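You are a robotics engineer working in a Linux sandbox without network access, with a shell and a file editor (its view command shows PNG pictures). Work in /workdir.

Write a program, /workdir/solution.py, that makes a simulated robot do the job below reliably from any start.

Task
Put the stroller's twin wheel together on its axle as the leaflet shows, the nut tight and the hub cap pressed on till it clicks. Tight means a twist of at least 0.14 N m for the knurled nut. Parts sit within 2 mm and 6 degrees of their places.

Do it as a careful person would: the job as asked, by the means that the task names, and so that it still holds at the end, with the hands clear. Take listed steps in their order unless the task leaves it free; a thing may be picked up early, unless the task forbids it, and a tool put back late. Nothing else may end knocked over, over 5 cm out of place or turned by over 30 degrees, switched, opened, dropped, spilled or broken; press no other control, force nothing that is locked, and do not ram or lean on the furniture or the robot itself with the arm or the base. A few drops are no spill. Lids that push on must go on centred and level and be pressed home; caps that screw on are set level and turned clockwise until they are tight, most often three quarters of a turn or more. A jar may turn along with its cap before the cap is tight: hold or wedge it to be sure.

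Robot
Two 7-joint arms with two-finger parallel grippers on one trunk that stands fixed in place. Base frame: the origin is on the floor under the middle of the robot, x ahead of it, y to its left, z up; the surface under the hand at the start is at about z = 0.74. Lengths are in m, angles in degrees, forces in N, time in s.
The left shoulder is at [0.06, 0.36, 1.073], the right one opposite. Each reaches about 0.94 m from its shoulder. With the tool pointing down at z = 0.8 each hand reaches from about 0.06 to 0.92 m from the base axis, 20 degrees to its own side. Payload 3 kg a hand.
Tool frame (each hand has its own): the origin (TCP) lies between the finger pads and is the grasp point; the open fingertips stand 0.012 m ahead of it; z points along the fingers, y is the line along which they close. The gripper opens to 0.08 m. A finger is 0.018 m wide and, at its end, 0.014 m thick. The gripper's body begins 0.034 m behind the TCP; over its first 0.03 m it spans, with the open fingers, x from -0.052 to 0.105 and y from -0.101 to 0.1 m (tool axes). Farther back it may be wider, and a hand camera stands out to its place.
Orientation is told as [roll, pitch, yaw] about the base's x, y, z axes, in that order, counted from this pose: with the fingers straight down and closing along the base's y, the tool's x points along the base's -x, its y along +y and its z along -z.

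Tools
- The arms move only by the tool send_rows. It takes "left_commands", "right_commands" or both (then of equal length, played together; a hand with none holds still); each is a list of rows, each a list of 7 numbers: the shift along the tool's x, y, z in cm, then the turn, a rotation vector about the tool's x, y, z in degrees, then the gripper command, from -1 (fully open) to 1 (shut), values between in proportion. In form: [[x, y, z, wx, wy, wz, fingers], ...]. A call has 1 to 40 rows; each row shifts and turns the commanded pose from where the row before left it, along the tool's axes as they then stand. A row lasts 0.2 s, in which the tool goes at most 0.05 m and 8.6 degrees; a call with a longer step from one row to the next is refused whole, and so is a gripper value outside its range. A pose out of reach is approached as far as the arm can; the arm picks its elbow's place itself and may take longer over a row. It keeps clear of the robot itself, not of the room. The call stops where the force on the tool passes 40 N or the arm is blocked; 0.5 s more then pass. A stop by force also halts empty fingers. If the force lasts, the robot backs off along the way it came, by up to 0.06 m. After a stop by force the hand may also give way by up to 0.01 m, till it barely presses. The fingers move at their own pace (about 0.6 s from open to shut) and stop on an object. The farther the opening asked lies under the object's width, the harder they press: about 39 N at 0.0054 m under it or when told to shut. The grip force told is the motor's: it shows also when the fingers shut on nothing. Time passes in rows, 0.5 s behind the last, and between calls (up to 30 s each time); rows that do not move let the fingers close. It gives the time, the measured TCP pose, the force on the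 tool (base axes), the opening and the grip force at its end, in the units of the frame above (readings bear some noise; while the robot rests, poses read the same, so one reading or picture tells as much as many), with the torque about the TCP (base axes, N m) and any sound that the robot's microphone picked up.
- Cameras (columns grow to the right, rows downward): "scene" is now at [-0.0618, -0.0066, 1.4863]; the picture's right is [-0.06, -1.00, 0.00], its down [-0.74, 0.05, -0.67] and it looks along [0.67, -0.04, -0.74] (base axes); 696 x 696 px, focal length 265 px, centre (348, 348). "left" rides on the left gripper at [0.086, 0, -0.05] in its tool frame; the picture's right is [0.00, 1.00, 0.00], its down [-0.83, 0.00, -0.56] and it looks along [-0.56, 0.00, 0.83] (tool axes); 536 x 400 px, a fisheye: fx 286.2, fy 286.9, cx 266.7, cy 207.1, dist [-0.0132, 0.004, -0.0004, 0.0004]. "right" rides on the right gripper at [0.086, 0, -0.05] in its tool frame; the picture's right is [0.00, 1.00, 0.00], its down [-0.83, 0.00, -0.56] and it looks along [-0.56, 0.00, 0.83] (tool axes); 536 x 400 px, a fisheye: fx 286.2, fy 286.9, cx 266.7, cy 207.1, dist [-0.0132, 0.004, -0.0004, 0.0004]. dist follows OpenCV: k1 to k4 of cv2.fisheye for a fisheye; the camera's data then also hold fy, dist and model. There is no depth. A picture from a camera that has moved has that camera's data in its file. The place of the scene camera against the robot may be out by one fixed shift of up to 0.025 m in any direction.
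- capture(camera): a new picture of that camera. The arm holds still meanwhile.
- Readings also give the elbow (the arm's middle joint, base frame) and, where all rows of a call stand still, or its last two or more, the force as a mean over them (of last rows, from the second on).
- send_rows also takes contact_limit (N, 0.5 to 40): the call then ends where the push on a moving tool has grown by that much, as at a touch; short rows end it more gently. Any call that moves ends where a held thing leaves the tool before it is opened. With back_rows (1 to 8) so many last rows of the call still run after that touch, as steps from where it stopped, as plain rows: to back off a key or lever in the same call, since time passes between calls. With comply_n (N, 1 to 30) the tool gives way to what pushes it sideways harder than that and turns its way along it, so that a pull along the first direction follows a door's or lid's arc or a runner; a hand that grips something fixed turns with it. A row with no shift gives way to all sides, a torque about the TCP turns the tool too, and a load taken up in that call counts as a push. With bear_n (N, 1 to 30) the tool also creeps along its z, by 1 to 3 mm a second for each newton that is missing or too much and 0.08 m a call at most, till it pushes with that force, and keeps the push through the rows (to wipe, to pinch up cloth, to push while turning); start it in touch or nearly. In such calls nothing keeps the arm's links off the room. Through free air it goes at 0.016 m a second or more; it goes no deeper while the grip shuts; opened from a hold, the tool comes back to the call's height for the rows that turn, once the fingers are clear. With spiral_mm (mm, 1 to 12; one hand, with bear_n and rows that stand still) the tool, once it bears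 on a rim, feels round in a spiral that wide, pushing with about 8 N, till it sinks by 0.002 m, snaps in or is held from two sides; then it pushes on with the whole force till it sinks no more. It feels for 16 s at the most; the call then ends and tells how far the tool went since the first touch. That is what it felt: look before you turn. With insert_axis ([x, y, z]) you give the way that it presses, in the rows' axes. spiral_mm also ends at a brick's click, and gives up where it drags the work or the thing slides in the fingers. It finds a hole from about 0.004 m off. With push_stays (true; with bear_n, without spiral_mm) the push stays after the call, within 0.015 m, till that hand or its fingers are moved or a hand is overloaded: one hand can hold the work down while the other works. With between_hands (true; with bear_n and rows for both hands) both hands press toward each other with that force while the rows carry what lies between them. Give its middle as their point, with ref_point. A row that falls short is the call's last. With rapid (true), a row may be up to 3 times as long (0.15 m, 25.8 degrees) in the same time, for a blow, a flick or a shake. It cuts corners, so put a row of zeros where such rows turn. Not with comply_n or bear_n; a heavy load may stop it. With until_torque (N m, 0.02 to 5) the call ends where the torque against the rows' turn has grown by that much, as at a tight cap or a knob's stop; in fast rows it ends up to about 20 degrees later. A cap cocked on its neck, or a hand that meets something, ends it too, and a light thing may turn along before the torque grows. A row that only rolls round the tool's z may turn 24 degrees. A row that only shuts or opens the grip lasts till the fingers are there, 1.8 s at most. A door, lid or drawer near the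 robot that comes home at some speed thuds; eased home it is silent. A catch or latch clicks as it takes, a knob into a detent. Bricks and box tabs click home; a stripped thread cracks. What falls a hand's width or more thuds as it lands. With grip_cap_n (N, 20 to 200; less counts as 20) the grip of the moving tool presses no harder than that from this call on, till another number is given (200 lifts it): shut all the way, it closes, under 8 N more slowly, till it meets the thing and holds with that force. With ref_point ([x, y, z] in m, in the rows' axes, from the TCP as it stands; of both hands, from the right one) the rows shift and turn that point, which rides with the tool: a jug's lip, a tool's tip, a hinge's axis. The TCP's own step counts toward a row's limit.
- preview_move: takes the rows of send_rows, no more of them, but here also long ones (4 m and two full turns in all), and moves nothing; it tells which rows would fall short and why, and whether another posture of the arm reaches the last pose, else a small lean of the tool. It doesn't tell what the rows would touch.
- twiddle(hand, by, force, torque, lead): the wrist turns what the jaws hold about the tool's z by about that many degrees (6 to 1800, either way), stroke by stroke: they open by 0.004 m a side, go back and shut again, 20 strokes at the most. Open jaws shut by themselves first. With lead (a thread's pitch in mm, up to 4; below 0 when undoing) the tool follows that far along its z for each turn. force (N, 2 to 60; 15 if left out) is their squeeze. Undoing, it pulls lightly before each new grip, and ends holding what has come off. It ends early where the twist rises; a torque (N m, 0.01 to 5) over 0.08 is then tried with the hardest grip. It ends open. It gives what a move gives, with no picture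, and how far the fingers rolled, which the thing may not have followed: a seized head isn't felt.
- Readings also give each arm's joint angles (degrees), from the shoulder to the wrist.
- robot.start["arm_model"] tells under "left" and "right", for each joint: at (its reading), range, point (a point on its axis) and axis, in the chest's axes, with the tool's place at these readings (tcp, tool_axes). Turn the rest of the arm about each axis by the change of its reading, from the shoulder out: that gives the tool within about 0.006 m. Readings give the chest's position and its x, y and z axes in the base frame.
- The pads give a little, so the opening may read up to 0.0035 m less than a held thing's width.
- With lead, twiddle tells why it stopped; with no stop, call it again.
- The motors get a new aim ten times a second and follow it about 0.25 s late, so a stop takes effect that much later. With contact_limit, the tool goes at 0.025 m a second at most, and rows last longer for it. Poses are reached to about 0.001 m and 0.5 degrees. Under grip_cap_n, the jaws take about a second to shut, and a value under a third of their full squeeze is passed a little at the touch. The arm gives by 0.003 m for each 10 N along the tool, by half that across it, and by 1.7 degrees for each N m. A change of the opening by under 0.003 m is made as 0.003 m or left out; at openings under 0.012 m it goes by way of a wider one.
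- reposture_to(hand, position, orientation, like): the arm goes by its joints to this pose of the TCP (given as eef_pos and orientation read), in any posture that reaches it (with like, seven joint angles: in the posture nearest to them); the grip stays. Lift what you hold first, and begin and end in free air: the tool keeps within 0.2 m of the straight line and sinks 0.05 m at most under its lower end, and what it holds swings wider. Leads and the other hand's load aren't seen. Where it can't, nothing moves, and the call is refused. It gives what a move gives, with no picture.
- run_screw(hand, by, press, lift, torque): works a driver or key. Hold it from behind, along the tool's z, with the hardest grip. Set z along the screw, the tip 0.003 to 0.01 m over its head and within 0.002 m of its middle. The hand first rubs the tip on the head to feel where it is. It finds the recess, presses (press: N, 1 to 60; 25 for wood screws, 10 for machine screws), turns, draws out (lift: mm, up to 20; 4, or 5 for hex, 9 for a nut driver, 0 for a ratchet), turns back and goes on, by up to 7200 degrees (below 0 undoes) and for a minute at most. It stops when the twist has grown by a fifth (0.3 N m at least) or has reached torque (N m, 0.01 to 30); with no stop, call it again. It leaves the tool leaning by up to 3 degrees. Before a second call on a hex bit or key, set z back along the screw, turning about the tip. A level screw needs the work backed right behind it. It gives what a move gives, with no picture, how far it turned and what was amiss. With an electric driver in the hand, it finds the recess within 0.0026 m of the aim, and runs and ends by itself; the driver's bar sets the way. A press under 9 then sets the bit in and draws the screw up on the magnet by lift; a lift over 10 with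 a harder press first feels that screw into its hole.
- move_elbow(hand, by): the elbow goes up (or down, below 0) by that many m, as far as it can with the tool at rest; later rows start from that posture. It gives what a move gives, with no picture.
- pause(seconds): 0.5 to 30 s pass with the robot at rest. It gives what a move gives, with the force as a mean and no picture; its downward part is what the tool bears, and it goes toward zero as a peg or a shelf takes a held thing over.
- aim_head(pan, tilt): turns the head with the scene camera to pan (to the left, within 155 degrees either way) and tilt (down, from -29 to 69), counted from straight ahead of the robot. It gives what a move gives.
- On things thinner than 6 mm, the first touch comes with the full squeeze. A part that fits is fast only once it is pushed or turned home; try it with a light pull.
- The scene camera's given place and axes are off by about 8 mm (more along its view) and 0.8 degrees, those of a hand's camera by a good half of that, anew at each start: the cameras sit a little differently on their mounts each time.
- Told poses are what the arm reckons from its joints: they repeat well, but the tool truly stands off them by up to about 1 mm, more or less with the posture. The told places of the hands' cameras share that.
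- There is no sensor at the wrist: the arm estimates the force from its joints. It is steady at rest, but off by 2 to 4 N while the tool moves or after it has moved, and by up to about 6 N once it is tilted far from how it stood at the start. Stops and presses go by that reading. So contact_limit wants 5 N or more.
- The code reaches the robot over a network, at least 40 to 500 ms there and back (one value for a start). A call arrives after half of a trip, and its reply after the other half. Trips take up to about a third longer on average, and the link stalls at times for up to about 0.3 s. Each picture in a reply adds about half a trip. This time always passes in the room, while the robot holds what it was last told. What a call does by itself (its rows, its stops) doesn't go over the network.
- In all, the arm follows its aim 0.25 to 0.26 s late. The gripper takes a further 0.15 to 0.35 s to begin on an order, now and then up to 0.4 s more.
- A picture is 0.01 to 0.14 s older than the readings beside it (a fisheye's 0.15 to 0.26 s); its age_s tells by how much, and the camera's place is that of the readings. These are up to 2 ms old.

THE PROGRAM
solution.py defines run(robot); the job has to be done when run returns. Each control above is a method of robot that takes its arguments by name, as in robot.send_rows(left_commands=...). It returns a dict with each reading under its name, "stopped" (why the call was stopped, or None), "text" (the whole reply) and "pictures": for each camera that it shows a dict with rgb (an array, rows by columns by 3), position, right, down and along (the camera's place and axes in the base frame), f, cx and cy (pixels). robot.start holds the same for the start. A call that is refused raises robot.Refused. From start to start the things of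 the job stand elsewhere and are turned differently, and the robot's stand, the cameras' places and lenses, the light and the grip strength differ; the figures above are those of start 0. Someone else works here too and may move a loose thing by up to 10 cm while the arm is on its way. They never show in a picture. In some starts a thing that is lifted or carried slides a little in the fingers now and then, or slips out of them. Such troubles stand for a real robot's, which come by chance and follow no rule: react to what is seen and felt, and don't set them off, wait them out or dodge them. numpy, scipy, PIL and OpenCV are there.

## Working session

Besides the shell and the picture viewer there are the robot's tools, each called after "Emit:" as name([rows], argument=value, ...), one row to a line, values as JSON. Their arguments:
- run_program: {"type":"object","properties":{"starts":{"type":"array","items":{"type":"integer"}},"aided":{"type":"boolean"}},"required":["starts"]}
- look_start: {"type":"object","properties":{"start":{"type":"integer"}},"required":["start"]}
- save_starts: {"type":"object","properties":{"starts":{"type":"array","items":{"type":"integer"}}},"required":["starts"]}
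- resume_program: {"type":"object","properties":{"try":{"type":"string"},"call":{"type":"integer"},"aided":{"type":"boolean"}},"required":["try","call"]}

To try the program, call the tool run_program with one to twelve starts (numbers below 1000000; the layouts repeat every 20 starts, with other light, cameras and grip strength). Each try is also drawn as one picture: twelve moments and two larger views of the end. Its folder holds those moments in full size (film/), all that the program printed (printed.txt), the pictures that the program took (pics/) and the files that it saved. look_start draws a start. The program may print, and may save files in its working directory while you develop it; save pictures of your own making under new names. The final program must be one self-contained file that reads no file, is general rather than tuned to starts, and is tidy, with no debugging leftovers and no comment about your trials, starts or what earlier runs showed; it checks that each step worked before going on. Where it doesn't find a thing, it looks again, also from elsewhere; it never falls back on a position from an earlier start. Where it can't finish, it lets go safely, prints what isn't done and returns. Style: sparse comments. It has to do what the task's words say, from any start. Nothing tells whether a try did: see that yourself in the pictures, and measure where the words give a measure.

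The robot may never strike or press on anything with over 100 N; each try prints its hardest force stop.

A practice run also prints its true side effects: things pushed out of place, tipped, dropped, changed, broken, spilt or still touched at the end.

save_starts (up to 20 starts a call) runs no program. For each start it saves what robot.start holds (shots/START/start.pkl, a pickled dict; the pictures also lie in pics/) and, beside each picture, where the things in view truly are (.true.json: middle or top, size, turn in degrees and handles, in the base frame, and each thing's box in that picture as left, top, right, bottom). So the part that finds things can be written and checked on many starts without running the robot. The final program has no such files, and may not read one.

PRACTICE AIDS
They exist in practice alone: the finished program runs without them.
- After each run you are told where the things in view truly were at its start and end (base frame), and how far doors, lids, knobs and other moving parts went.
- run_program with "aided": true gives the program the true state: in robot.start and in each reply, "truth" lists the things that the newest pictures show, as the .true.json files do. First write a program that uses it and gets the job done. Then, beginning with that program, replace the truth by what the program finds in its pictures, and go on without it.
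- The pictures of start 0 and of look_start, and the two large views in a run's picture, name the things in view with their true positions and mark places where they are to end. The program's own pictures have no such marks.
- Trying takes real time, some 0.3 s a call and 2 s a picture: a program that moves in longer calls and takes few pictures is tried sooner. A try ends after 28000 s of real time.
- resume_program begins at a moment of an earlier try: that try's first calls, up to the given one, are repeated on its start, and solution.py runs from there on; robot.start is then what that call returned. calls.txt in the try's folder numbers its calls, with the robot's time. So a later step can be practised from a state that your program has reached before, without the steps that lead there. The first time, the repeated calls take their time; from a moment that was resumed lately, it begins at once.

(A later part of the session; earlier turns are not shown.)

Emit:
run_program(starts=[900,903,906,909,911,912,914,917,921,925,928,939])

```text
start 900: the program ran to its end; ended at 1367 s after 861 calls; force stops 0; side effects: none; picture: runs/063_start900/film.png
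truly, at the start (base frame, m): axle wheel middle [0.618, -0.015, 0.807], turned -90.0 degrees; brake ring middle [0.481, 0.009, 0.744], turned 44.0 degrees; nylon washer middle [0.573, 0.21, 0.759], turned -90.0 degrees; ball bearing middle [0.643, 0.245, 0.761], turned -90.0 degrees; spacer sleeve middle [0.775, 0.257, 0.761], turned -20.0 degrees; ball bearing middle [0.643, 0.305, 0.761], turned -90.0 degrees; nylon washer middle [0.573, 0.265, 0.759], turned -90.0 degrees; loose wheel middle [0.693, -0.215, 0.763], turned -70.0 degrees; nylon washer middle [0.573, 0.32, 0.759], turned -90.0 degrees; leg bracket middle [0.763, 0.017, 0.766], turned -104.0 degrees; knurled nut middle [0.558, 0.091, 0.756], turned 163.0 degrees; hub cap middle [0.561, -0.407, 0.765], turned -38.0 degrees; blue work board middle [0.658, -0.015, 0.749], turned -90.0 degrees
truly, at the end (base frame, m): axle wheel middle [0.617, -0.012, 0.807], turned -89.0 degrees; brake ring middle [0.617, -0.013, 0.78], turned -45.0 degrees; loose wheel middle [0.617, -0.012, 0.838], turned -40.0 degrees; leg bracket middle [0.618, -0.011, 0.805], turned -99.0 degrees; knurled nut middle [0.617, -0.012, 0.862], turned -52.0 degrees; hub cap middle [0.617, -0.012, 0.859], turned 15.0 degrees
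truly, parts that move: shoe proofer bottle trigger turns from 0 (shut) to 20 (open) degrees: -0 at the start, -0 to -0 on the way, -0 at the end
The twin wheel is assembled, with the nut tight and the cap clicked on.

start 903: the program ran to its end; ended at 1701 s after 946 calls; force stops 0; side effects: none; picture: runs/063_start903/film.png
truly, at the start (base frame, m): axle wheel middle [0.668, 0.035, 0.807], turned -90.0 degrees; brake ring middle [0.585, 0.17, 0.754], turned -171.0 degrees; nylon washer middle [0.623, 0.26, 0.759], turned -90.0 degrees; ball bearing middle [0.693, 0.295, 0.761], turned -90.0 degrees; spacer sleeve middle [0.874, 0.258, 0.746], turned -91.0 degrees; ball bearing middle [0.693, 0.355, 0.761], turned -90.0 degrees; nylon washer middle [0.623, 0.315, 0.759], turned -90.0 degrees; loose wheel middle [0.767, -0.177, 0.763], turned -122.0 degrees; nylon washer middle [0.623, 0.37, 0.759], turned -90.0 degrees; leg bracket middle [0.821, 0.135, 0.766], turned 108.0 degrees; knurled nut middle [0.552, -0.035, 0.753], turned 58.0 degrees; hub cap middle [0.706, -0.323, 0.765], turned 47.0 degrees; blue work board middle [0.708, 0.035, 0.749], turned -90.0 degrees
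truly, at the end (base frame, m): axle wheel middle [0.671, 0.037, 0.807], turned -89.0 degrees; brake ring middle [0.671, 0.037, 0.78], turned 157.0 degrees; loose wheel middle [0.671, 0.037, 0.838], turned -88.0 degrees; nylon washer middle [0.671, 0.037, 0.853], turned -62.0 degrees; leg bracket middle [0.672, 0.038, 0.805], turned -130.0 degrees; knurled nut middle [0.671, 0.037, 0.862], turned -142.0 degrees; hub cap middle [0.671, 0.037, 0.859], turned 89.0 degrees
The twin wheel is assembled, with the nut tight and the cap clicked on.

start 906: the program ran to its end; ended at 1321 s after 856 calls; force stops 0; side effects: none; picture: runs/063_start906/film.png
truly, at the start (base frame, m): axle wheel middle [0.482, -0.117, 0.804], turned -137.0 degrees; brake ring middle [0.405, 0.034, 0.744], turned 23.0 degrees; nylon washer middle [0.573, 0.16, 0.759], turned -90.0 degrees; ball bearing middle [0.643, 0.195, 0.761], turned -90.0 degrees; spacer sleeve middle [0.633, 0.151, 0.761], turned 81.0 degrees; ball bearing middle [0.643, 0.255, 0.761], turned -90.0 degrees; nylon washer middle [0.573, 0.215, 0.759], turned -90.0 degrees; loose wheel middle [0.693, -0.265, 0.763], turned -70.0 degrees; nylon washer middle [0.573, 0.27, 0.759], turned -90.0 degrees; leg bracket middle [0.71, 0.062, 0.766], turned -14.0 degrees; knurled nut middle [0.509, 0.018, 0.756], turned 118.0 degrees; hub cap middle [0.574, -0.418, 0.765], turned 104.0 degrees; blue work board middle [0.658, -0.065, 0.749], turned -90.0 degrees; orange toddler top middle [0.929, 0.318, 0.764], its own corners (two of the hem, then the upper outer ends) [[0.942, 0.414, 0.745], [1.017, 0.232, 0.743], [0.953, 0.275, 0.748], [0.874, 0.312, 0.743]], the middle of its top edge [0.995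, 0.342, 0.741], 20% lying open
truly, at the end (base frame, m): axle wheel middle [0.608, -0.082, 0.807], turned -140.0 degrees; brake ring middle [0.608, -0.082, 0.78], turned 16.0 degrees; loose wheel middle [0.608, -0.082, 0.838], turned -61.0 degrees; leg bracket middle [0.608, -0.08, 0.805], turned -92.0 degrees; knurled nut middle [0.608, -0.082, 0.862], turned -114.0 degrees; hub cap middle [0.608, -0.082, 0.859], turned 156.0 degrees; blue work board middle [0.659, -0.066, 0.749], turned -90.0 degrees
The twin wheel is assembled, with the nut tight and the cap clicked on.

start 909: the program ran to its end; ended at 1645 s after 976 calls; force stops 0; side effects: none; picture: runs/063_start909/film.png
truly, at the start (base frame, m): axle wheel middle [0.618, -0.065, 0.807], turned -90.0 degrees; brake ring middle [0.369, -0.016, 0.744], turned 60.0 degrees; nylon washer middle [0.573, 0.16, 0.759], turned -90.0 degrees; ball bearing middle [0.643, 0.195, 0.761], turned -90.0 degrees; spacer sleeve middle [0.608, 0.204, 0.761], turned 9.0 degrees; ball bearing middle [0.643, 0.255, 0.761], turned -90.0 degrees; nylon washer middle [0.573, 0.215, 0.759], turned -90.0 degrees; loose wheel middle [0.721, -0.282, 0.763], turned 126.0 degrees; nylon washer middle [0.573, 0.27, 0.759], turned -90.0 degrees; leg bracket middle [0.772, -0.046, 0.766], turned 114.0 degrees; knurled nut middle [0.518, -0.035, 0.756], turned -86.0 degrees; hub cap middle [0.551, -0.416, 0.765], turned -164.0 degrees; blue work board middle [0.658, -0.065, 0.749], turned -90.0 degrees
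truly, at the end (base frame, m): axle wheel middle [0.405, 0.11, 0.797], turned -125.0 degrees; brake ring middle [0.405, 0.11, 0.77], turned -26.0 degrees; loose wheel middle [0.405, 0.11, 0.828], turned 127.0 degrees; nylon washer middle [0.405, 0.11, 0.843], turned -177.0 degrees; leg bracket middle [0.407, 0.111, 0.795], turned -142.0 degrees; knurled nut middle [0.405, 0.11, 0.852], turned 0.0 degrees; hub cap middle [0.405, 0.11, 0.849], turned -101.0 degrees; blue work board middle [0.658, -0.065, 0.749], turned -90.0 degrees
The twin wheel is assembled, with the nut tight and the cap clicked on.

start 911: the program ran to its end; ended at 1346 s after 865 calls; force stops 0; side effects: none; picture: runs/063_start911/film.png
truly, at the start (base frame, m): axle wheel middle [0.668, -0.065, 0.807], turned -90.0 degrees; brake ring middle [0.574, 0.067, 0.754], turned 75.0 degrees; nylon washer middle [0.623, 0.16, 0.759], turned -90.0 degrees; ball bearing middle [0.693, 0.195, 0.761], turned -90.0 degrees; spacer sleeve middle [0.835, 0.196, 0.761], turned -113.0 degrees; ball bearing middle [0.693, 0.255, 0.761], turned -90.0 degrees; nylon washer middle [0.623, 0.215, 0.759], turned -90.0 degrees; loose wheel middle [0.77, -0.257, 0.763], turned -116.0 degrees; nylon washer middle [0.623, 0.27, 0.759], turned -90.0 degrees; leg bracket middle [0.81, 0.02, 0.766], turned 80.0 degrees; knurled nut middle [0.513, -0.081, 0.746], turned 68.0 degrees; hub cap middle [0.592, -0.379, 0.765], turned 150.0 degrees; blue work board middle [0.708, -0.065, 0.749], turned -90.0 degrees
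truly, at the end (base frame, m): axle wheel middle [0.668, -0.061, 0.807], turned -85.0 degrees; brake ring middle [0.668, -0.061, 0.78], turned 59.0 degrees; loose wheel middle [0.668, -0.061, 0.838], turned -71.0 degrees; nylon washer middle [0.668, -0.061, 0.853], turned -124.0 degrees; leg bracket middle [0.667, -0.06, 0.805], turned -46.0 degrees; knurled nut middle [0.668, -0.061, 0.862], turned -109.0 degrees; hub cap middle [0.668, -0.061, 0.859], turned -160.0 degrees; blue work board middle [0.709, -0.065, 0.749], turned -90.0 degrees
The twin wheel is assembled, with the nut tight and the cap clicked on.

start 912: the program ran to its end; ended at 1181 s after 808 calls; force stops 0; side effects: none; picture: runs/063_start912/film.png
truly, at the start (base frame, m): axle wheel middle [0.668, -0.065, 0.807], turned -90.0 degrees; brake ring middle [0.486, -0.084, 0.744], turned 110.0 degrees; nylon washer middle [0.623, 0.16, 0.759], turned -90.0 degrees; ball bearing middle [0.693, 0.195, 0.761], turned -90.0 degrees; spacer sleeve middle [0.699, 0.069, 0.761], turned -13.0 degrees; ball bearing middle [0.693, 0.255, 0.761], turned -90.0 degrees; nylon washer middle [0.623, 0.215, 0.759], turned -90.0 degrees; loose wheel middle [0.718, -0.245, 0.763], turned 7.0 degrees; nylon washer middle [0.623, 0.27, 0.759], turned -90.0 degrees; leg bracket middle [0.778, 0.082, 0.766], turned -82.0 degrees; knurled nut middle [0.521, -0.009, 0.746], turned -32.0 degrees; hub cap middle [0.563, -0.388, 0.765], turned 22.0 degrees; blue work board middle [0.708, -0.065, 0.749], turned -90.0 degrees
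truly, at the end (base frame, m): axle wheel middle [0.672, -0.066, 0.807], turned -94.0 degrees; brake ring middle [0.672, -0.066, 0.78], turned 116.0 degrees; loose wheel middle [0.672, -0.066, 0.838], turned 17.0 degrees; leg bracket middle [0.672, -0.065, 0.805], turned -105.0 degrees; knurled nut middle [0.672, -0.066, 0.862], turned 80.0 degrees; hub cap middle [0.672, -0.066, 0.859], turned 74.0 degrees; blue work board middle [0.709, -0.066, 0.749], turned -90.0 degrees
The twin wheel is assembled, with the nut tight and the cap clicked on.

start 914: the program ran to its end; ended at 3835 s after 2428 calls; force stops 0; side effects: none; picture: runs/063_start914/film.png
truly, at the start (base frame, m): axle wheel middle [0.668, -0.069, 0.807], turned -89.0 degrees; brake ring middle [0.543, 0.052, 0.751], turned -71.0 degrees; nylon washer middle [0.62, 0.156, 0.759], turned -89.0 degrees; ball bearing middle [0.689, 0.192, 0.761], turned -89.0 degrees; spacer sleeve middle [0.775, 0.277, 0.761], turned 136.0 degrees; ball bearing middle [0.689, 0.252, 0.761], turned -89.0 degrees; nylon washer middle [0.619, 0.211, 0.759], turned -89.0 degrees; loose wheel middle [0.804, -0.271, 0.763], turned 91.0 degrees; nylon washer middle [0.618, 0.266, 0.759], turned -89.0 degrees; leg bracket middle [0.81, 0.033, 0.766], turned -76.0 degrees; knurled nut middle [0.551, -0.094, 0.752], turned -87.0 degrees; hub cap middle [0.677, -0.448, 0.765], turned -109.0 degrees; blue work board middle [0.708, -0.068, 0.749], turned -89.0 degrees; twin wheel leaflet middle [0.995, -0.09, 0.873], turned -91.0 degrees
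truly, at the end (base frame, m): axle wheel middle [0.656, -0.014, 0.807], turned -94.0 degrees; brake ring middle [0.656, -0.015, 0.78], turned 176.0 degrees; loose wheel middle [0.656, -0.014, 0.838], turned 139.0 degrees; nylon washer middle [0.477, 0.038, 0.75], turned 147.0 degrees; leg bracket middle [0.656, -0.013, 0.805], turned -109.0 degrees; knurled nut middle [0.475, -0.116, 0.746], turned -86.0 degrees; hub cap middle [0.677, -0.448, 0.765], turned -109.0 degrees; blue work board middle [0.708, -0.068, 0.749], turned -89.0 degrees
Not finished: the washer could not be put in its place. Still to go on: washer, knurled nut, hub cap.

start 917: the program ran to its end; ended at 1133 s after 787 calls; force stops 0; side effects: none; picture: runs/063_start917/film.png
truly, at the start (base frame, m): axle wheel middle [0.668, -0.065, 0.807], turned -90.0 degrees; brake ring middle [0.667, 0.092, 0.754], turned -18.0 degrees; nylon washer middle [0.623, 0.16, 0.759], turned -90.0 degrees; ball bearing middle [0.693, 0.195, 0.761], turned -90.0 degrees; spacer sleeve middle [0.833, 0.168, 0.761], turned -16.0 degrees; ball bearing middle [0.693, 0.255, 0.761], turned -90.0 degrees; nylon washer middle [0.623, 0.215, 0.759], turned -90.0 degrees; loose wheel middle [0.743, -0.265, 0.763], turned -70.0 degrees; nylon washer middle [0.623, 0.27, 0.759], turned -90.0 degrees; leg bracket middle [0.778, 0.081, 0.766], turned -82.0 degrees; knurled nut middle [0.504, -0.061, 0.746], turned 58.0 degrees; hub cap middle [0.587, -0.35, 0.765], turned -144.0 degrees; blue work board middle [0.708, -0.065, 0.749], turned -90.0 degrees; twin wheel leaflet middle [0.981, -0.037, 0.873], turned -92.0 degrees
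truly, at the end (base frame, m): axle wheel middle [0.669, -0.063, 0.807], turned -88.0 degrees; brake ring middle [0.669, -0.063, 0.78], turned -34.0 degrees; loose wheel middle [0.669, -0.063, 0.838], turned -48.0 degrees; nylon washer middle [0.669, -0.063, 0.853], turned -128.0 degrees; leg bracket middle [0.669, -0.062, 0.805], turned -101.0 degrees; knurled nut middle [0.669, -0.063, 0.862], turned -99.0 degrees; hub cap middle [0.669, -0.063, 0.859], turned -103.0 degrees; blue work board middle [0.709, -0.065, 0.749], turned -90.0 degrees
The twin wheel is assembled, with the nut tight and the cap clicked on.

start 921: the program ran to its end; ended at 1472 s after 819 calls; force stops 0; side effects: none; picture: runs/063_start921/film.png
truly, at the start (base frame, m): axle wheel middle [0.606, -0.086, 0.807], turned -99.0 degrees; brake ring middle [0.693, 0.039, 0.754], turned 87.0 degrees; nylon washer middle [0.623, 0.16, 0.759], turned -90.0 degrees; ball bearing middle [0.693, 0.195, 0.761], turned -90.0 degrees; spacer sleeve middle [0.802, 0.23, 0.761], turned -105.0 degrees; ball bearing middle [0.693, 0.255, 0.761], turned -90.0 degrees; nylon washer middle [0.623, 0.215, 0.759], turned -90.0 degrees; loose wheel middle [0.781, -0.239, 0.763], turned 85.0 degrees; nylon washer middle [0.623, 0.27, 0.759], turned -90.0 degrees; leg bracket middle [0.796, 0.035, 0.766], turned -68.0 degrees; knurled nut middle [0.612, 0.027, 0.756], turned 64.0 degrees; hub cap middle [0.547, -0.372, 0.762], turned 131.0 degrees; blue work board middle [0.708, -0.065, 0.749], turned -90.0 degrees; twin wheel leaflet middle [0.983, -0.093, 0.873], turned -93.0 degrees
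truly, at the end (base frame, m): axle wheel middle [0.608, -0.086, 0.807], turned -103.0 degrees; brake ring middle [0.609, -0.086, 0.78], turned 58.0 degrees; loose wheel middle [0.608, -0.086, 0.838], turned 121.0 degrees; leg bracket middle [0.609, -0.084, 0.805], turned -103.0 degrees; knurled nut middle [0.608, -0.086, 0.862], turned -167.0 degrees; hub cap middle [0.608, -0.086, 0.859], turned -135.0 degrees; blue work board middle [0.709, -0.066, 0.749], turned -90.0 degrees
The twin wheel is assembled, with the nut tight and the cap clicked on.

start 925: the program ran to its end; ended at 1629 s after 983 calls; force stops 0; side effects: none; picture: runs/063_start925/film.png
truly, at the start (base frame, m): axle wheel middle [0.604, -0.003, 0.807], turned 89.0 degrees; brake ring middle [0.434, 0.047, 0.744], turned -163.0 degrees; nylon washer middle [0.573, 0.21, 0.759], turned -90.0 degrees; ball bearing middle [0.643, 0.245, 0.761], turned -90.0 degrees; spacer sleeve middle [0.598, 0.166, 0.761], turned -71.0 degrees; ball bearing middle [0.643, 0.305, 0.761], turned -90.0 degrees; nylon washer middle [0.573, 0.265, 0.759], turned -90.0 degrees; loose wheel middle [0.667, -0.205, 0.763], turned 30.0 degrees; nylon washer middle [0.573, 0.32, 0.759], turned -90.0 degrees; leg bracket middle [0.766, 0.194, 0.766], turned 86.0 degrees; knurled nut middle [0.514, -0.13, 0.756], turned 51.0 degrees; hub cap middle [0.488, -0.317, 0.76], turned -166.0 degrees; blue work board middle [0.658, -0.015, 0.749], turned -90.0 degrees
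truly, at the end (base frame, m): axle wheel middle [0.684, -0.008, 0.807], turned 85.0 degrees; brake ring middle [0.684, -0.008, 0.78], turned -172.0 degrees; loose wheel middle [0.684, -0.008, 0.838], turned 58.0 degrees; nylon washer middle [0.684, -0.008, 0.853], turned -137.0 degrees; leg bracket middle [0.685, -0.007, 0.805], turned -135.0 degrees; knurled nut middle [0.684, -0.008, 0.862], turned -174.0 degrees; hub cap middle [0.684, -0.008, 0.859], turned -72.0 degrees
The twin wheel is assembled, with the nut tight and the cap clicked on.

start 928: the program ran to its end; ended at 1374 s after 873 calls; force stops 0; side effects: none; picture: runs/063_start928/film.png
truly, at the start (base frame, m): axle wheel middle [0.576, 0.07, 0.804], turned 138.0 degrees; brake ring middle [0.546, -0.104, 0.744], turned 91.0 degrees; nylon washer middle [0.673, 0.21, 0.759], turned -90.0 degrees; ball bearing middle [0.743, 0.245, 0.761], turned -90.0 degrees; spacer sleeve middle [0.721, 0.191, 0.761], turned -102.0 degrees; ball bearing middle [0.743, 0.305, 0.761], turned -90.0 degrees; nylon washer middle [0.673, 0.265, 0.759], turned -90.0 degrees; loose wheel middle [0.807, -0.179, 0.763], turned 89.0 degrees; nylon washer middle [0.673, 0.32, 0.759], turned -90.0 degrees; leg bracket middle [0.854, 0.155, 0.766], turned 85.0 degrees; knurled nut middle [0.697, -0.113, 0.756], turned 59.0 degrees; hub cap middle [0.619, -0.378, 0.765], turned 66.0 degrees; blue work board middle [0.758, -0.015, 0.749], turned -90.0 degrees
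truly, at the end (base frame, m): axle wheel middle [0.455, 0.057, 0.797], turned 122.0 degrees; brake ring middle [0.455, 0.057, 0.77], turned 92.0 degrees; loose wheel middle [0.455, 0.057, 0.828], turned 105.0 degrees; nylon washer middle [0.455, 0.057, 0.843], turned 155.0 degrees; leg bracket middle [0.454, 0.059, 0.795], turned -66.0 degrees; knurled nut middle [0.455, 0.057, 0.852], turned -165.0 degrees; hub cap middle [0.455, 0.057, 0.849], turned 118.0 degrees
The twin wheel is assembled, with the nut tight and the cap clicked on.

start 939: the program ran to its end; ended at 1438 s after 952 calls; force stops 0; side effects: none; picture: runs/063_start939/film.png
truly, at the start (base frame, m): axle wheel middle [0.619, -0.069, 0.807], turned -89.0 degrees; brake ring middle [0.532, 0.052, 0.754], turned -88.0 degrees; nylon washer middle [0.572, 0.155, 0.759], turned -89.0 degrees; ball bearing middle [0.642, 0.191, 0.761], turned -89.0 degrees; spacer sleeve middle [0.574, 0.108, 0.761], turned 127.0 degrees; ball bearing middle [0.641, 0.251, 0.761], turned -89.0 degrees; nylon washer middle [0.571, 0.21, 0.759], turned -89.0 degrees; loose wheel middle [0.724, -0.265, 0.763], turned -162.0 degrees; nylon washer middle [0.571, 0.265, 0.759], turned -89.0 degrees; leg bracket middle [0.769, 0.06, 0.766], turned -110.0 degrees; knurled nut middle [0.502, -0.16, 0.752], turned 93.0 degrees; hub cap middle [0.498, -0.373, 0.761], turned -88.0 degrees; blue work board middle [0.659, -0.069, 0.749], turned -89.0 degrees
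truly, at the end (base frame, m): axle wheel middle [0.621, -0.069, 0.807], turned -91.0 degrees; brake ring middle [0.62, -0.069, 0.78], turned -104.0 degrees; loose wheel middle [0.621, -0.07, 0.838], turned -122.0 degrees; nylon washer middle [0.621, -0.07, 0.853], turned -119.0 degrees; leg bracket middle [0.621, -0.068, 0.805], turned -108.0 degrees; knurled nut middle [0.621, -0.069, 0.862], turned -117.0 degrees; hub cap middle [0.621, -0.07, 0.859], turned 3.0 degrees; blue work board middle [0.66, -0.068, 0.749], turned -90.0 degrees
The twin wheel is assembled, with the nut tight and the cap clicked on.
```

```bash
cd /workdir; ls runs/063_start914 | head; ls runs/063_start914/pics | wc -l; cat runs/063_start914/printed.txt; head -5 runs/063_start914/calls.txt; cat dev/pics.py; cat dev/crop.py
```

```text
calls.txt
film
film.png
pics
printed.txt
solution.py
1060
Not finished: the washer could not be put in its place. Still to go on: washer, knurled nut, hub cap.
1 1.8 s send_rows
2 3.1 s send_rows
3 5.1 s send_rows
4 7.2 s send_rows
5 8.8 s send_rows
import sys,glob,cv2,numpy as np
from data import sheet,label
run,a,b,step,cols,size=sys.argv[1],*map(int,sys.argv[2:7])
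f=sorted(glob.glob(f'/workdir/runs/{run}/pics/*.png'),key=lambda x:int(x.split('/')[-1].split('_')[0]))
f=[x for x in f if a<=int(x.split('/')[-1].split('_')[0])<=b][::step]
ims=[label(cv2.resize(cv2.imread(x),(size,size*400//536),interpolation=cv2.INTER_AREA),x.split('/')[-1][:-4]) for x in f]
print(len(ims)); sheet(ims,cols,'/tmp/a.png')
import sys,glob,cv2,numpy as np
from data import sheet,label
ims=[]
for a in sys.argv[3:]:
    run,p,*box=a.split(':')
    f=sorted(glob.glob(f'/workdir/runs/{run}/pics/*.png')); f=[x for x in f if not x.split('/')[-1].startswith('000_')]
    import pickle
    log=pickle.load(open(f'/workdir/runs/{run}/tap.pkl','rb')) if not ims or run!=last else log; last=run
    pics=[list(r['pictures'].values())[0]['rgb'] for n,k,r in log if n=='capture']
    im=np.ascontiguousarray(pics[int(p)][:,:,::-1])
    if box:
        x,y,h=map(int,box); im=im[max(y-h,0):y+h,max(x-h,0):x+h]
    s=int(sys.argv[2]); im=cv2.resize(im,(s*im.shape[1]//im.shape[0],s),interpolation=cv2.INTER_CUBIC)
    ims.append(label(im,a[4:]))
W=max(i.shape[1] for i in ims); ims=[cv2.copyMakeBorder(i,0,0,0,W-i.shape[1],0) for i in ims]
sheet(ims,int(sys.argv[1]),'/tmp/a.png')
```

View /workdir/runs/063_start914/film.png

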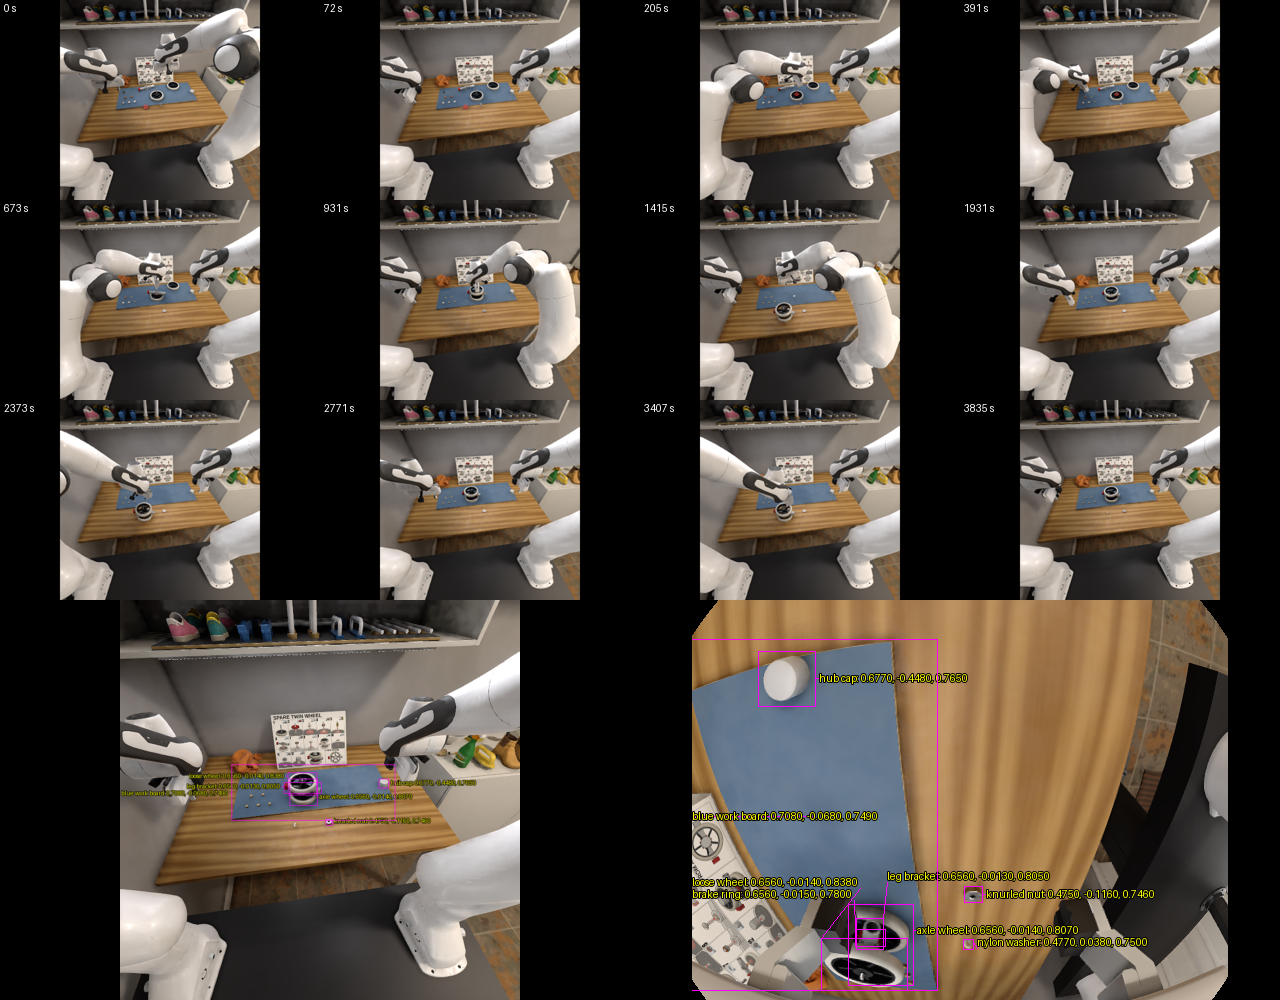

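```bash
cd /workdir; ls runs/063_start914/pics | head -8; ls runs/063_start914/pics | tail -4; awk '$2>780 && $2<1150' runs/063_start914/calls.txt | grep -v "send_rows$" | head -120 | awk '{printf "%s:%s:%s  ", $1,$2,$4} END{print ""}'; cat dev/offline.py | head -80
```

```text
000_left.json
000_left.png
000_right.json
000_right.png
000_scene.json
000_scene.png
008_right.json
008_right.png
991_left.json
991_left.png
996_left.json
996_left.png
434:785.9:capture  449:810.9:capture  453:815.6:capture  462:829.4:capture  470:844.4:capture  474:850.2:capture  480:862.9:capture  483:866.3:capture  486:870.2:capture  489:875.2:capture  493:885.5:capture  506:909.2:reposture_to  508:910.9:capture  512:915.7:capture  517:924.2:capture  525:939.3:capture  529:945.2:capture  532:951.3:reposture_to  536:957.8:capture  539:961.2:capture  543:967.4:capture  546:970.8:capture  550:982.6:capture  568:1011.7:capture  571:1014.9:capture  575:1020.7:capture  578:1024.0:capture  581:1028.2:capture  584:1031.8:capture  589:1045.4:capture  605:1071.8:capture  609:1076.5:capture  613:1084.3:capture  616:1090.5:reposture_to  619:1093.7:capture  629:1110.2:capture  632:1113.8:capture  635:1120.4:reposture_to  637:1122.1:capture  641:1128.0:capture  643:1131.7:reposture_to  646:1135.3:capture  649:1139.2:capture  653:1145.2:capture  
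import sys; sys.path.insert(0,'/workdir/dev')
from data import *
C=load_src(); MM=1e-3; np.set_printoptions(suppress=True,precision=3,linewidth=200)
def captures(run):
    log=pickle.load(open(f'/workdir/runs/{run}/tap.pkl','rb'))
    out=[]
    for n,(name,k,r) in enumerate(log):
        if name=='capture':
            h=k['camera']; pr=log[n-1][2]
            ro,pi,ya=pr[h+'_orientation']; pic=r['pictures'][h]; pic['truth']=r.get('truth')
            out.append((h,pic,C.tool_pose(pr[h+'_eef_pos'],ya,pi,ro),pr[h+'_grip_width']))
    return log,out
class Fake:
    pass
def stock(run):
    log,caps=captures(run); rb=Fake(); rb.start=log[0][2]
    job=C.Job(rb); job.k=0
    def view(i):
        h,pic,tool,w=caps[i]; arm=[a for a in job.arms if a.hand==h][0]
        return C.View(pic,tool,w,arm.mount_fix,arm.cast)
    def vf(arm,place,yaw):
        job.k+=1; assert caps[job.k-1][0]==arm.hand; return view(job.k-1)
    job.view_from=vf; job.view=view; job.caps=caps
    job.take_stock(*C.SURVEYS[0])
    return job
def show(t): return '%s %s tilt %.0f q%.2f'%(t.kind.name,t.middle,t.pose.tilt,t.score)
def captures_png(run):
    import glob,json,cv2
    f=sorted(glob.glob(f'/workdir/runs/{run}/pics/*.png'),key=lambda x:int(x.split('/')[-1].split('_')[0]))
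    f=[x for x in f if not x.split('/')[-1].startswith('000_')]
    mount=C.Pose(np.array([0.086,0,-0.05]),np.array([[0,1,0],[-0.8262,0,-0.5634],[-0.5634,0,0.8262]]).T)
    class L:
        def __len__(s): return len(f)
        def __getitem__(s,i):
            x=f[i]; pic=json.load(open(x[:-4]+'.json')); pic['rgb']=cv2.imread(x)[:,:,::-1]
            R=C.Rotation.from_matrix(np.array([pic['right'],pic['down'],pic['along']]).T).as_matrix()
            return x.split('_')[-1][:-4],pic,C.Pose(np.array(pic['position']),R)@mount.inverse(),0.08
    return [int(x.split('/')[-1].split('_')[0]) for x in f],L()
def stock_png(run):
    nums,caps=captures_png(run); rb=Fake(); rb.start=pickle.load(open('/workdir/shots/0/start.pkl','rb'))
    job=C.Job(rb); job.k=0; job.nums=nums
    def view(i):
        h,pic,tool,w=caps[i]; arm=[a for a in job.arms if a.hand==h][0]
        return C.View(pic,tool,w,arm.mount_fix,arm.cast)
    def vf(arm,place,yaw):
        job.k+=1; assert caps[job.k-1][0]==arm.hand; return view(job.k-1)
    job.view_from=vf; job.view=view; job.caps=caps
    job.take_stock(*C.SURVEYS[0])
    return job
```

```bash
cd /workdir; cat src/20_find.py
```

```text
# ---------------------------------------------------------------- finding things by colour

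def ramp(value, zero, one):
    return np.clip((value - zero) / (one - zero), 0, 1)


def tones(rgb):
    """Warmth, rosiness and lightness of colours."""
    r, g, b = np.moveaxis(np.log(rgb.clip(0) + 8), -1, 0)
    return np.stack([(r - b) / 2, r + b - 2 * g, (r + g + b) / 3], -1)


def colour_cast(views):
    """A camera's tones of a neutral grey, taken from the blue board."""
    seen = np.concatenate([tones(v.rgb[:280:4, ::4]).reshape(-1, 3) for v in views])
    blue = seen[(seen[:, 0] < -0.07) & (seen[:, 2] > 4.0)]
    return np.median(blue, 0) + [0.20, 0.01, 0] if len(blue) > 200 else np.array([0.02, 0.02, 4.65])


def colours(rgb, cast):
    warm, rosy, light = np.moveaxis(tones(rgb) - cast.astype(np.float32), -1, 0)
    neutral = ramp(np.abs(warm), 0.15, 0.08) * ramp(np.abs(rosy), 0.2, 0.1)
    red, brass = ramp(rosy, 0.35, 0.6), ramp(rosy, -0.35, -0.6)
    wood = ramp(warm, 0.12, 0.2) * ramp(warm, 0.62, 0.52) * ramp(rosy, -0.03, -0.09) * (1 - brass)
    board = ramp(warm, -0.09, -0.14) * ramp(light, -1.3, -1.0)
    return {"red": red, "brass": brass, "wood": wood, "board": board, "other": 1 - wood - board,
            "seal": ramp(warm, 0.05, 0.15) * (1 - wood) * (1 - red) * (1 - brass),
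            "amber": ramp(warm, 0.4, 0.6) * (1 - red),
            "grey": neutral * ramp(light, -0.75, -0.5),
            "pale": neutral * ramp(light, -0.4, -0.1),
            "dark": ramp(light, -0.35, -0.65)}


class Grid:
    """A raster over the table: rows run along x and columns along y."""

    def __init__(self, low, high, cell):
        self.low, self.cell = np.array(low, float), cell
        self.shape = tuple(((np.array(high) - self.low) / cell).astype(int) + 1)

    def points(self, z):
        xy = np.moveaxis(np.indices(self.shape), 0, -1) * self.cell + self.low
        return np.dstack([xy, np.full(self.shape, z)])

    def index(self, points):
        cells = np.rint((points[..., :2] - self.low) / self.cell).astype(int)
        return cells[..., 0].clip(0, self.shape[0] - 1), cells[..., 1].clip(0, self.shape[1] - 1)

    def top_view(self, view, z):
        """The colour classes as they would lie at height z, and where they are seen."""
        points = self.points(z)
        seen = view.sees(points[::3, ::3], margin=4 * MM).repeat(3, 0).repeat(3, 1)
        return colours(view.sample(view.project(points)), view.cast), seen[:self.shape[0], :self.shape[1]]

    def band(self, inner, outer):
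        n = int(outer * MM / self.cell) + 1
        r = np.hypot(*np.mgrid[-n:n + 1, -n:n + 1]) * self.cell / MM
        soft = self.cell / MM / 2
        kernel = ramp(r, outer + soft, outer - soft) * (ramp(r, inner - soft, inner + soft) if inner else 1)
        return (kernel / kernel.sum()).astype(np.float32)


def pitch_for(axis):
    """The tool's pitch at which an axis, given in the tool's axes, stands upright."""
    return np.degrees(np.arctan2(axis[0], -axis[2]))


def tilt_left(axis):
    """The tilt that such an axis keeps with the hand leant as far as the table allows."""
    return max(0, pitch_for(axis) - 46, -24 - pitch_for(axis))


WORK_LOW, WORK_HIGH = np.array([0.25, -0.7]), np.array([1.05, 0.7])


@dataclass(eq=False)
class Thing:
    """A part at a pose. An inverted one is a nut or cap with its underside where the pose has its top."""
    kind: Kind
    pose: Pose
    score: float = 0.0
    view: View = None
    lost: bool = False
    inverted: bool = False
    searched: tuple = ()

    @property
    def middle(self):
        return self.pose.place(-self.kind.height / 2 * UP)

    @property
    def top(self):
        return self.pose.place(self.kind.handle * UP)

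    @property
    def foot(self):
        """The height of its lowest point."""
        kind, slant = self.kind, np.sin(np.radians(self.pose.tilt))
        return self.middle[2] - min(kind.radius, TYRE) * slant - kind.height / 2 * abs(self.pose.axis[2])

    @property
    def lying(self):
        return self.pose.tilt > 60

    @property
    def edges(self):
        if self.lying and self.kind.lying_edges:
            return self.kind.lying_edges
        return MOUTH if self.inverted and self.kind is CAP else self.kind.edges

    @property
    def other_end(self):
        return Pose(self.pose.place(-self.kind.height * UP), self.pose.R * [1, -1, -1])

    @property
    def tumbled(self):
        return self.lying or self.inverted

    @property
    def up(self):
        return -self.pose.axis if self.inverted else self.pose.axis

    def upward(self, tool):
        """The way along its axis that is to point up, in the axes of a tool. Most parts fit either way."""
        axis = self.up @ tool.R
        return min(axis, -axis, key=tilt_left) if self.lying and self.kind not in (NUT, CAP) else axis

    def width(self, tool):
        """Its size between the jaws of a tool."""
        return self.kind.height if abs(self.pose.axis @ tool.R[:, 1]) > 0.8 else self.kind.width

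    def lose(self, near):
        self.pose, self.lost, self.inverted = Pose(np.r_[near[:2], BOARD + self.kind.height]), True, False

    def discs(self):
        """Upright cylinders that hold its shape, each as the middle of its top and a radius."""
        kind, pose = self.kind, self.pose
        top = 2 * self.middle[2] - self.foot
        slant = np.sin(np.radians(pose.tilt))
        shape = [(np.r_[self.middle[:2], top], np.hypot(kind.radius, kind.height / 2 * slant))]
        if kind.handle:
            shape += [(pose.place(z * kind.handle * UP), 5 * MM) for z in (0.4, 0.7, 1)]
        if kind is BRACKET:
            shape += [(self.middle + (x * pose.R[:, 0] + 12 * UP) * MM, 12 * MM) for x in range(-84, 76, 6)]
            shape += [(self.middle + PEDAL * pose.R[:, 0] + 16 * MM * UP, 19 * MM)]
        return [] if self.lost else shape


def sightings(kind, view, around=None, fallen=False, span=0.14):
    """The places in a view whose colours suit a kind of part (if fallen: whose size does), the best first."""
    centre, span = (view.camera.p, 0.42) if around is None else (around, span + kind.radius)
    low, high = np.maximum(centre[:2] - span, WORK_LOW), np.minimum(centre[:2] + span, WORK_HIGH)
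    grid = Grid(low, np.maximum(high, low + 0.05), 1.3 * MM if kind.radius < 15 * MM else 2 * MM)
    z = kind.rests_on + kind.height + kind.bands_at
    classes, seen = grid.top_view(view, z)
    seen = seen.astype(np.float32)
    score, cover, r = 0, 1, kind.radius / MM
    blob = [("other", 0, 0.55 * r, 0.5), ("other", 1.3 * r + 4, 1.3 * r + 10, -0.5)]
    for colour, inner, outer, weight in blob if fallen else kind.bands:
        kernel = grid.band(inner, outer)
        shown = cv2.filter2D(seen, -1, kernel, borderType=cv2.BORDER_CONSTANT)
        amount = cv2.filter2D(classes[colour] * seen, -1, kernel, borderType=cv2.BORDER_CONSTANT)
        score, cover = score + weight * amount / np.maximum(shown, 0.3), np.minimum(cover, shown)
    score = cv2.GaussianBlur(score * ramp(cover, 0.45, 0.85), (0, 0), 1.0)
    size = 2 * int(max(kind.radius, 15 * MM) / grid.cell) + 1
    peaks = (score > 0.25) & (score >= cv2.dilate(score, np.ones((size, size), np.uint8)))
    places = grid.points(z)
    found = [Thing(kind, Pose(places[i, j]), float(score[i, j]), view) for i, j in np.argwhere(peaks)]
    if kind is BRACKET:
        found = [bracket_from_pedal(t, grid, classes["pale"] * seen) for t in found]
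    return sorted(found, key=lambda t: -t.score)


def bracket_from_pedal(pedal, grid, pale):
    """Follows the pale bar that leaves the red pedal. The bracket's x axis points at the pedal."""
    yaws = np.radians(np.arange(0, 360, 2))
    along = np.stack([np.cos(yaws), np.sin(yaws)], -1)[:, None, None]
    across = along[..., ::-1] * [-1, 1]
    lengths = np.r_[22:66:4, 98:160:4][:, None, None] * MM

    def amount(offsets):
        at = pedal.pose.p[:2] - lengths * along + np.array(offsets)[:, None] * MM * across
        return pale[grid.index(at)].mean((1, 2))

    bar = amount([-8, -4, 0, 4, 8]) - 0.6 * amount([-30, -24, 24, 30]) - 0.1 * amount([-16, 16])
    best = bar.argmax()
    R = turn(yaws[best] * UP)
    top = pedal.pose.p - PEDAL * R[:, 0]
    top[2] = BOARD + BRACKET.height
    return Thing(BRACKET, Pose(top, R), min(pedal.score + 0.3, 1.0) * bar[best], pedal.view)


# ---------------------------------------------------------------- measuring a part's pose

SURE = 0.42


def resting(kind, axis, level, sighting):
    """The pose of a part with that axis which rests at that level, where it was sighted."""
    thing = Thing(kind, Pose(np.zeros(3), turn(swing(UP, axis)) @ sighting.pose.R))
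    middle_z = level + thing.middle[2] - thing.foot
    shown = (kind.height / 2 + kind.bands_at) * axis[2] * axis
    if kind is BRACKET:
        return thing.pose.shifted(np.r_[sighting.pose.p[:2], middle_z] - thing.middle)
    return thing.pose.shifted(sighting.view.along_sight(sighting.pose.p, middle_z + shown[2]) - shown - thing.middle)


def ring_on_edge(guesses, views):
    """A brake ring that stands on its teeth, as the upright disc that is red with no red beside it."""
    disc = np.concatenate([Circle(radius, -4).points(UP)[0] for radius in (14, 22)])
    beside, shifts, found = np.outer([14, -22], MM * UP), lattice((30, 30, 0), 2), []

    def redness(points):
        return np.mean([colours(v.sample(v.project(points[:, None] + shifts)), v.cast)["red"] for v in views], (0, 1))

    for guess in guesses:
        scores = redness(guess.place(disc)) - 0.35 * redness(guess.place(beside)) - 0.4
        found.append(Thing(RING, guess.shifted(shifts[scores.argmax()]), scores.max()))
    return max(found, key=lambda t: t.score)


def locate(sighting, views, lowest):
    """Fits a sighted part, which may lie level, lean on an edge or lie on its side, but not under the lowest level."""
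    kind = sighting.kind
    levels = [z for z in (TABLE, BOARD, STAND) if lowest <= z <= kind.rests_on]
    compass = [yaw_turn(a)[:, 0] for a in range(0, 360, 15)]
    lean = np.arcsin(min(0.5, (BOARD - TABLE) / (1.33 * kind.radius)))
    shifts = lattice((21, 21, 0) if kind is BRACKET else (12, 12, 0), 1.2)
    reaches = (5, 3, 2, 1.5, 1.2)

    def settled(edges, start):
        spread = leeway(5, 5, 3, 6, 6, 10 if edges is kind.lying_edges else 1)
        pose, _ = fit(edges, views, start, spread, reaches=reaches)
        thing = Thing(kind, pose, view=sighting.view, inverted=edges is MOUTH)
        level = min(levels, key=lambda z: abs(z - thing.foot))
        axis = UP if pose.tilt < 45 else unit(pose.axis * [1, 1, 0])
        if angle(axis, pose.axis) < min(6.0, 0.45 * np.degrees(lean)) and abs(level - thing.foot) < 4.5 * MM:
            thing.pose = Pose(pose.p, turn(swing(pose.axis, axis)) @ pose.R)
            thing.pose = thing.pose.shifted((level - thing.foot) * UP)
            spread = leeway(5, 5, 0.01, 0.01, 0.01, 1) if axis is UP else leeway(5, 5, 0.3, 1, 1, 10)
            thing.pose, _ = fit(edges, views, thing.pose, spread)
            thing.score = fit(edges, views, thing.pose, leeway(1, 1, 0.5, 0.5, 0.5, 1), reaches=reaches[2:])[1] + 0.03
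        else:
            thing.pose, share = fit(edges, views, pose, leeway(5, 5, 5, 10, 10, 1), reaches=reaches[3:])
            thing.score = share - 0.1 * ramp(lowest - thing.foot, 2 * MM, 6 * MM)
        if thing.inverted or thing.pose.tilt > 40:
            thing.score -= {SPACER: 0.0, CAP: 0.1}.get(kind, 0.2)
        return thing

    ways = [(kind.edges, [(UP, z) for z in levels])]
    if kind is not SPACER:
        ways += [(kind.edges, [(turn(k * lean * d) @ UP, lowest) for k in (0.75, 1.3) for d in compass[::3]])]
    if kind is CAP:
        ways += [(MOUTH, rests) for _, rests in ways]
    if kind.lying_edges:
        axes = [sighting.pose.R @ yaw_turn(a)[:, 1] for a in (-6, 0, 6)] if kind is BRACKET else compass[:12]
        ways += [(kind.lying_edges, product(axes, levels))]
    found = []
    for edges, rests in ways:
        guesses = [resting(kind, axis, z, sighting) for axis, z in rests]
        found += [settled(edges, start) for start in best_guesses(edges, sighting.view, guesses, shifts, 3)]
    if kind is RING and all(t.score <= SURE for t in found):
        return ring_on_edge([resting(kind, axis, z, sighting) for axis, z in product(compass[:12], levels)], views)
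    return max(found, key=lambda t: (t.inverted and t.score > SURE, t.score))


def openness(cap, end, view):
    """Above 0 where a view looks into the dark mouth of a cap on its side, below 0 where it shows the closed end."""
    patch = lattice((6, 6, 0), 3)
    patches = end.place(patch), cap.middle + CAP.radius * UP + patch
    face, wall = (view.sample(view.project(p)[None]).mean() for p in patches)
    facing = unit(end.local(view.camera.p))[2]
    note("mouth", "facing %.2f ratio %.2f" % (facing, face / wall))
    return ramp(facing, 0.1, 0.3) * (0.4 - face / wall)


def colour_share(kind, pose, views):
    """How much of a part on the axle shows the colour that it should have."""
    colour, radius, z, _ = kind.mark
    shares = []
    for view in views:
        near = pose.local(view.camera.p) * [1, 1, 0]
        points = pose.place(Circle(radius, z, half=NEAR).points(10 * near)[0])
        shares.append(colours(view.sample(view.project(points)[None]), view.cast)[colour].mean())
    return np.mean(shares)


def height_on_axle(kind, seat, tip, views):
    """How far above its seat a part sits on the axle, or None if it is not there."""
    edges = kind.held_edges if kind in (NUT, BRACKET) else kind.edges
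    rises = np.arange(0, tip[2] + kind.height - seat.p[2], 1 * MM)[:, None] * UP
    cocked = [Pose(seat.p, turn(np.radians(14) * yaw_turn(a)[:, 0])) for a in range(0, 360, 60)]
    found = []
    for start in [seat] + best_guesses(edges, views[0], [seat] + cocked, rises, 3):
        pose, share = fit(edges, views, start, leeway(0.7, 0.7, 3, 4, 4, 1))
        colour = colour_share(kind, pose, views)
        note("     dz %.1f dxy %.1f tilt %.1f share %.2f colour %.2f" % ((pose.p[2] - seat.p[2]) / MM, apart(pose.p, seat.p) / MM, pose.tilt, share, colour))
        if share > kind.mark[3] and colour > 0.5 and apart(pose.p, seat.p) < 5 * MM:
            found.append((share + 0.1 * (start is seat), pose.p[2] - seat.p[2]))
    return max(found)[1] if found else None


def pedal_turn(bracket):
    """The bracket's pose turned about its boss till its x axis points at the pedal."""
    pose, view = bracket.pose, bracket.view
    turns = [pose.R @ yaw_turn(a) for a in range(-24, 25)]
    patch = lattice((6, 12, 0), 3) + [PEDAL, 0, -3 * MM]
    points = np.array([patch @ R.T + pose.p for R in turns])
    red = (colours(view.sample(view.project(points)), view.cast)["red"] * view.sees(points)).mean(1)
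    best = np.flatnonzero(red >= 0.9 * red.max())
    return Pose(pose.p, turns[best[len(best) // 2]]) if red.max() > 0.6 and not bracket.lying else pose


def fit_in_hand(kind, hold, views):
    """Where a part lies between the jaws: it is centred there, but may have slid down or swung."""
    views, edges = [v.in_hand() for v in views], kind.held_edges or kind.edges
    pivot = hold.place(-min(kind.height, kind.depth) / 2 * UP)
    swung = [Pose(pivot + R @ (hold.p - pivot), R @ hold.R)
             for R in (turn([0, np.radians(a), 0]) for a in np.arange(-28, 29, 4))]
    shifts = lattice((1.2, 0, kind.depth / 2 / MM + 3), 0.6) + kind.depth / 2 * UP
    best, share = fit(edges, views, hold, leeway(0.4, 0.4, 0.7, 0.7, 1.5, 0.7))
    merit = share + 0.05
    for start in best_guesses(edges, views[-1], swung, shifts, 5):
        expected = min(swung, key=lambda pose: angle(pose.axis, start.axis))
        pose, found = fit(edges, views, start, leeway(0.6, 0.4, 5, 0.7, 6, 0.7), expected)
        doubt = 0.003 * angle(pose.axis, hold.axis) + 8 * abs(pose.p[2] - hold.p[2])
        if found - doubt > merit:
            best, share, merit = pose, found, found - doubt
    return best, share


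def rod_share(wheel, views):
    """How plainly an axle stands up from a wheel."""
    shares = []
    for view in views:
        pose, share = fit([RIM], [view], wheel.pose, leeway(9, 9, 9, 5, 5, 1), reaches=(14, 9, 5, 3, 2))
        if share > 0.5:
            pose, _ = fit([RIM, ROD], [view], pose, leeway(9, 9, 9, 5, 5, 1), reaches=(2, 1.5))
            shares += list(Trace([ROD], pose, view).measure(1.2).weights(pose, 1.5))
    return sum(shares) / max(len(shares), 16)


def calibrate(views, guess, fix, level):
    """Finds how a camera sits on its hand from views of one wheel. Returns the fix and the share of rim found."""
    def wheel(x):
        thing = Thing(AXLE, Pose(guess.p, turn(np.r_[x[9:], 0])))
        return thing.pose.shifted(x[6:9] + (level - thing.foot) * UP)

    x = np.r_[fix, np.zeros(3), swing(UP, guess.axis)[:2]]
    spread = np.r_[leeway(8, 8, 10, 1, 1, 1), 0.05, 0.05, 1e-5, 0.2, 0.2]
    for reach in (18, 14, 10, 6, 4, 2, 1.5, 1.5):
        for view in views:
            view.remount(x[:6])
        traces = [Trace([RIM], wheel(x), v).measure(reach) for v in views]
        roots = [np.sqrt(t.weights(wheel(x), 1.5 * reach)) for t in traces]

        def residuals(y):
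            for view in views:
                view.remount(y[:6])
            pose = wheel(y)
            return np.concatenate([w * t.misses(pose) for w, t in zip(roots, traces)] + [y / spread])

        x = gauss_newton(residuals, x, 2)
    residuals(x)
    return x[:6], wheel(x), np.concatenate([t.weights(wheel(x), 1.0) for t in traces]).mean()
```

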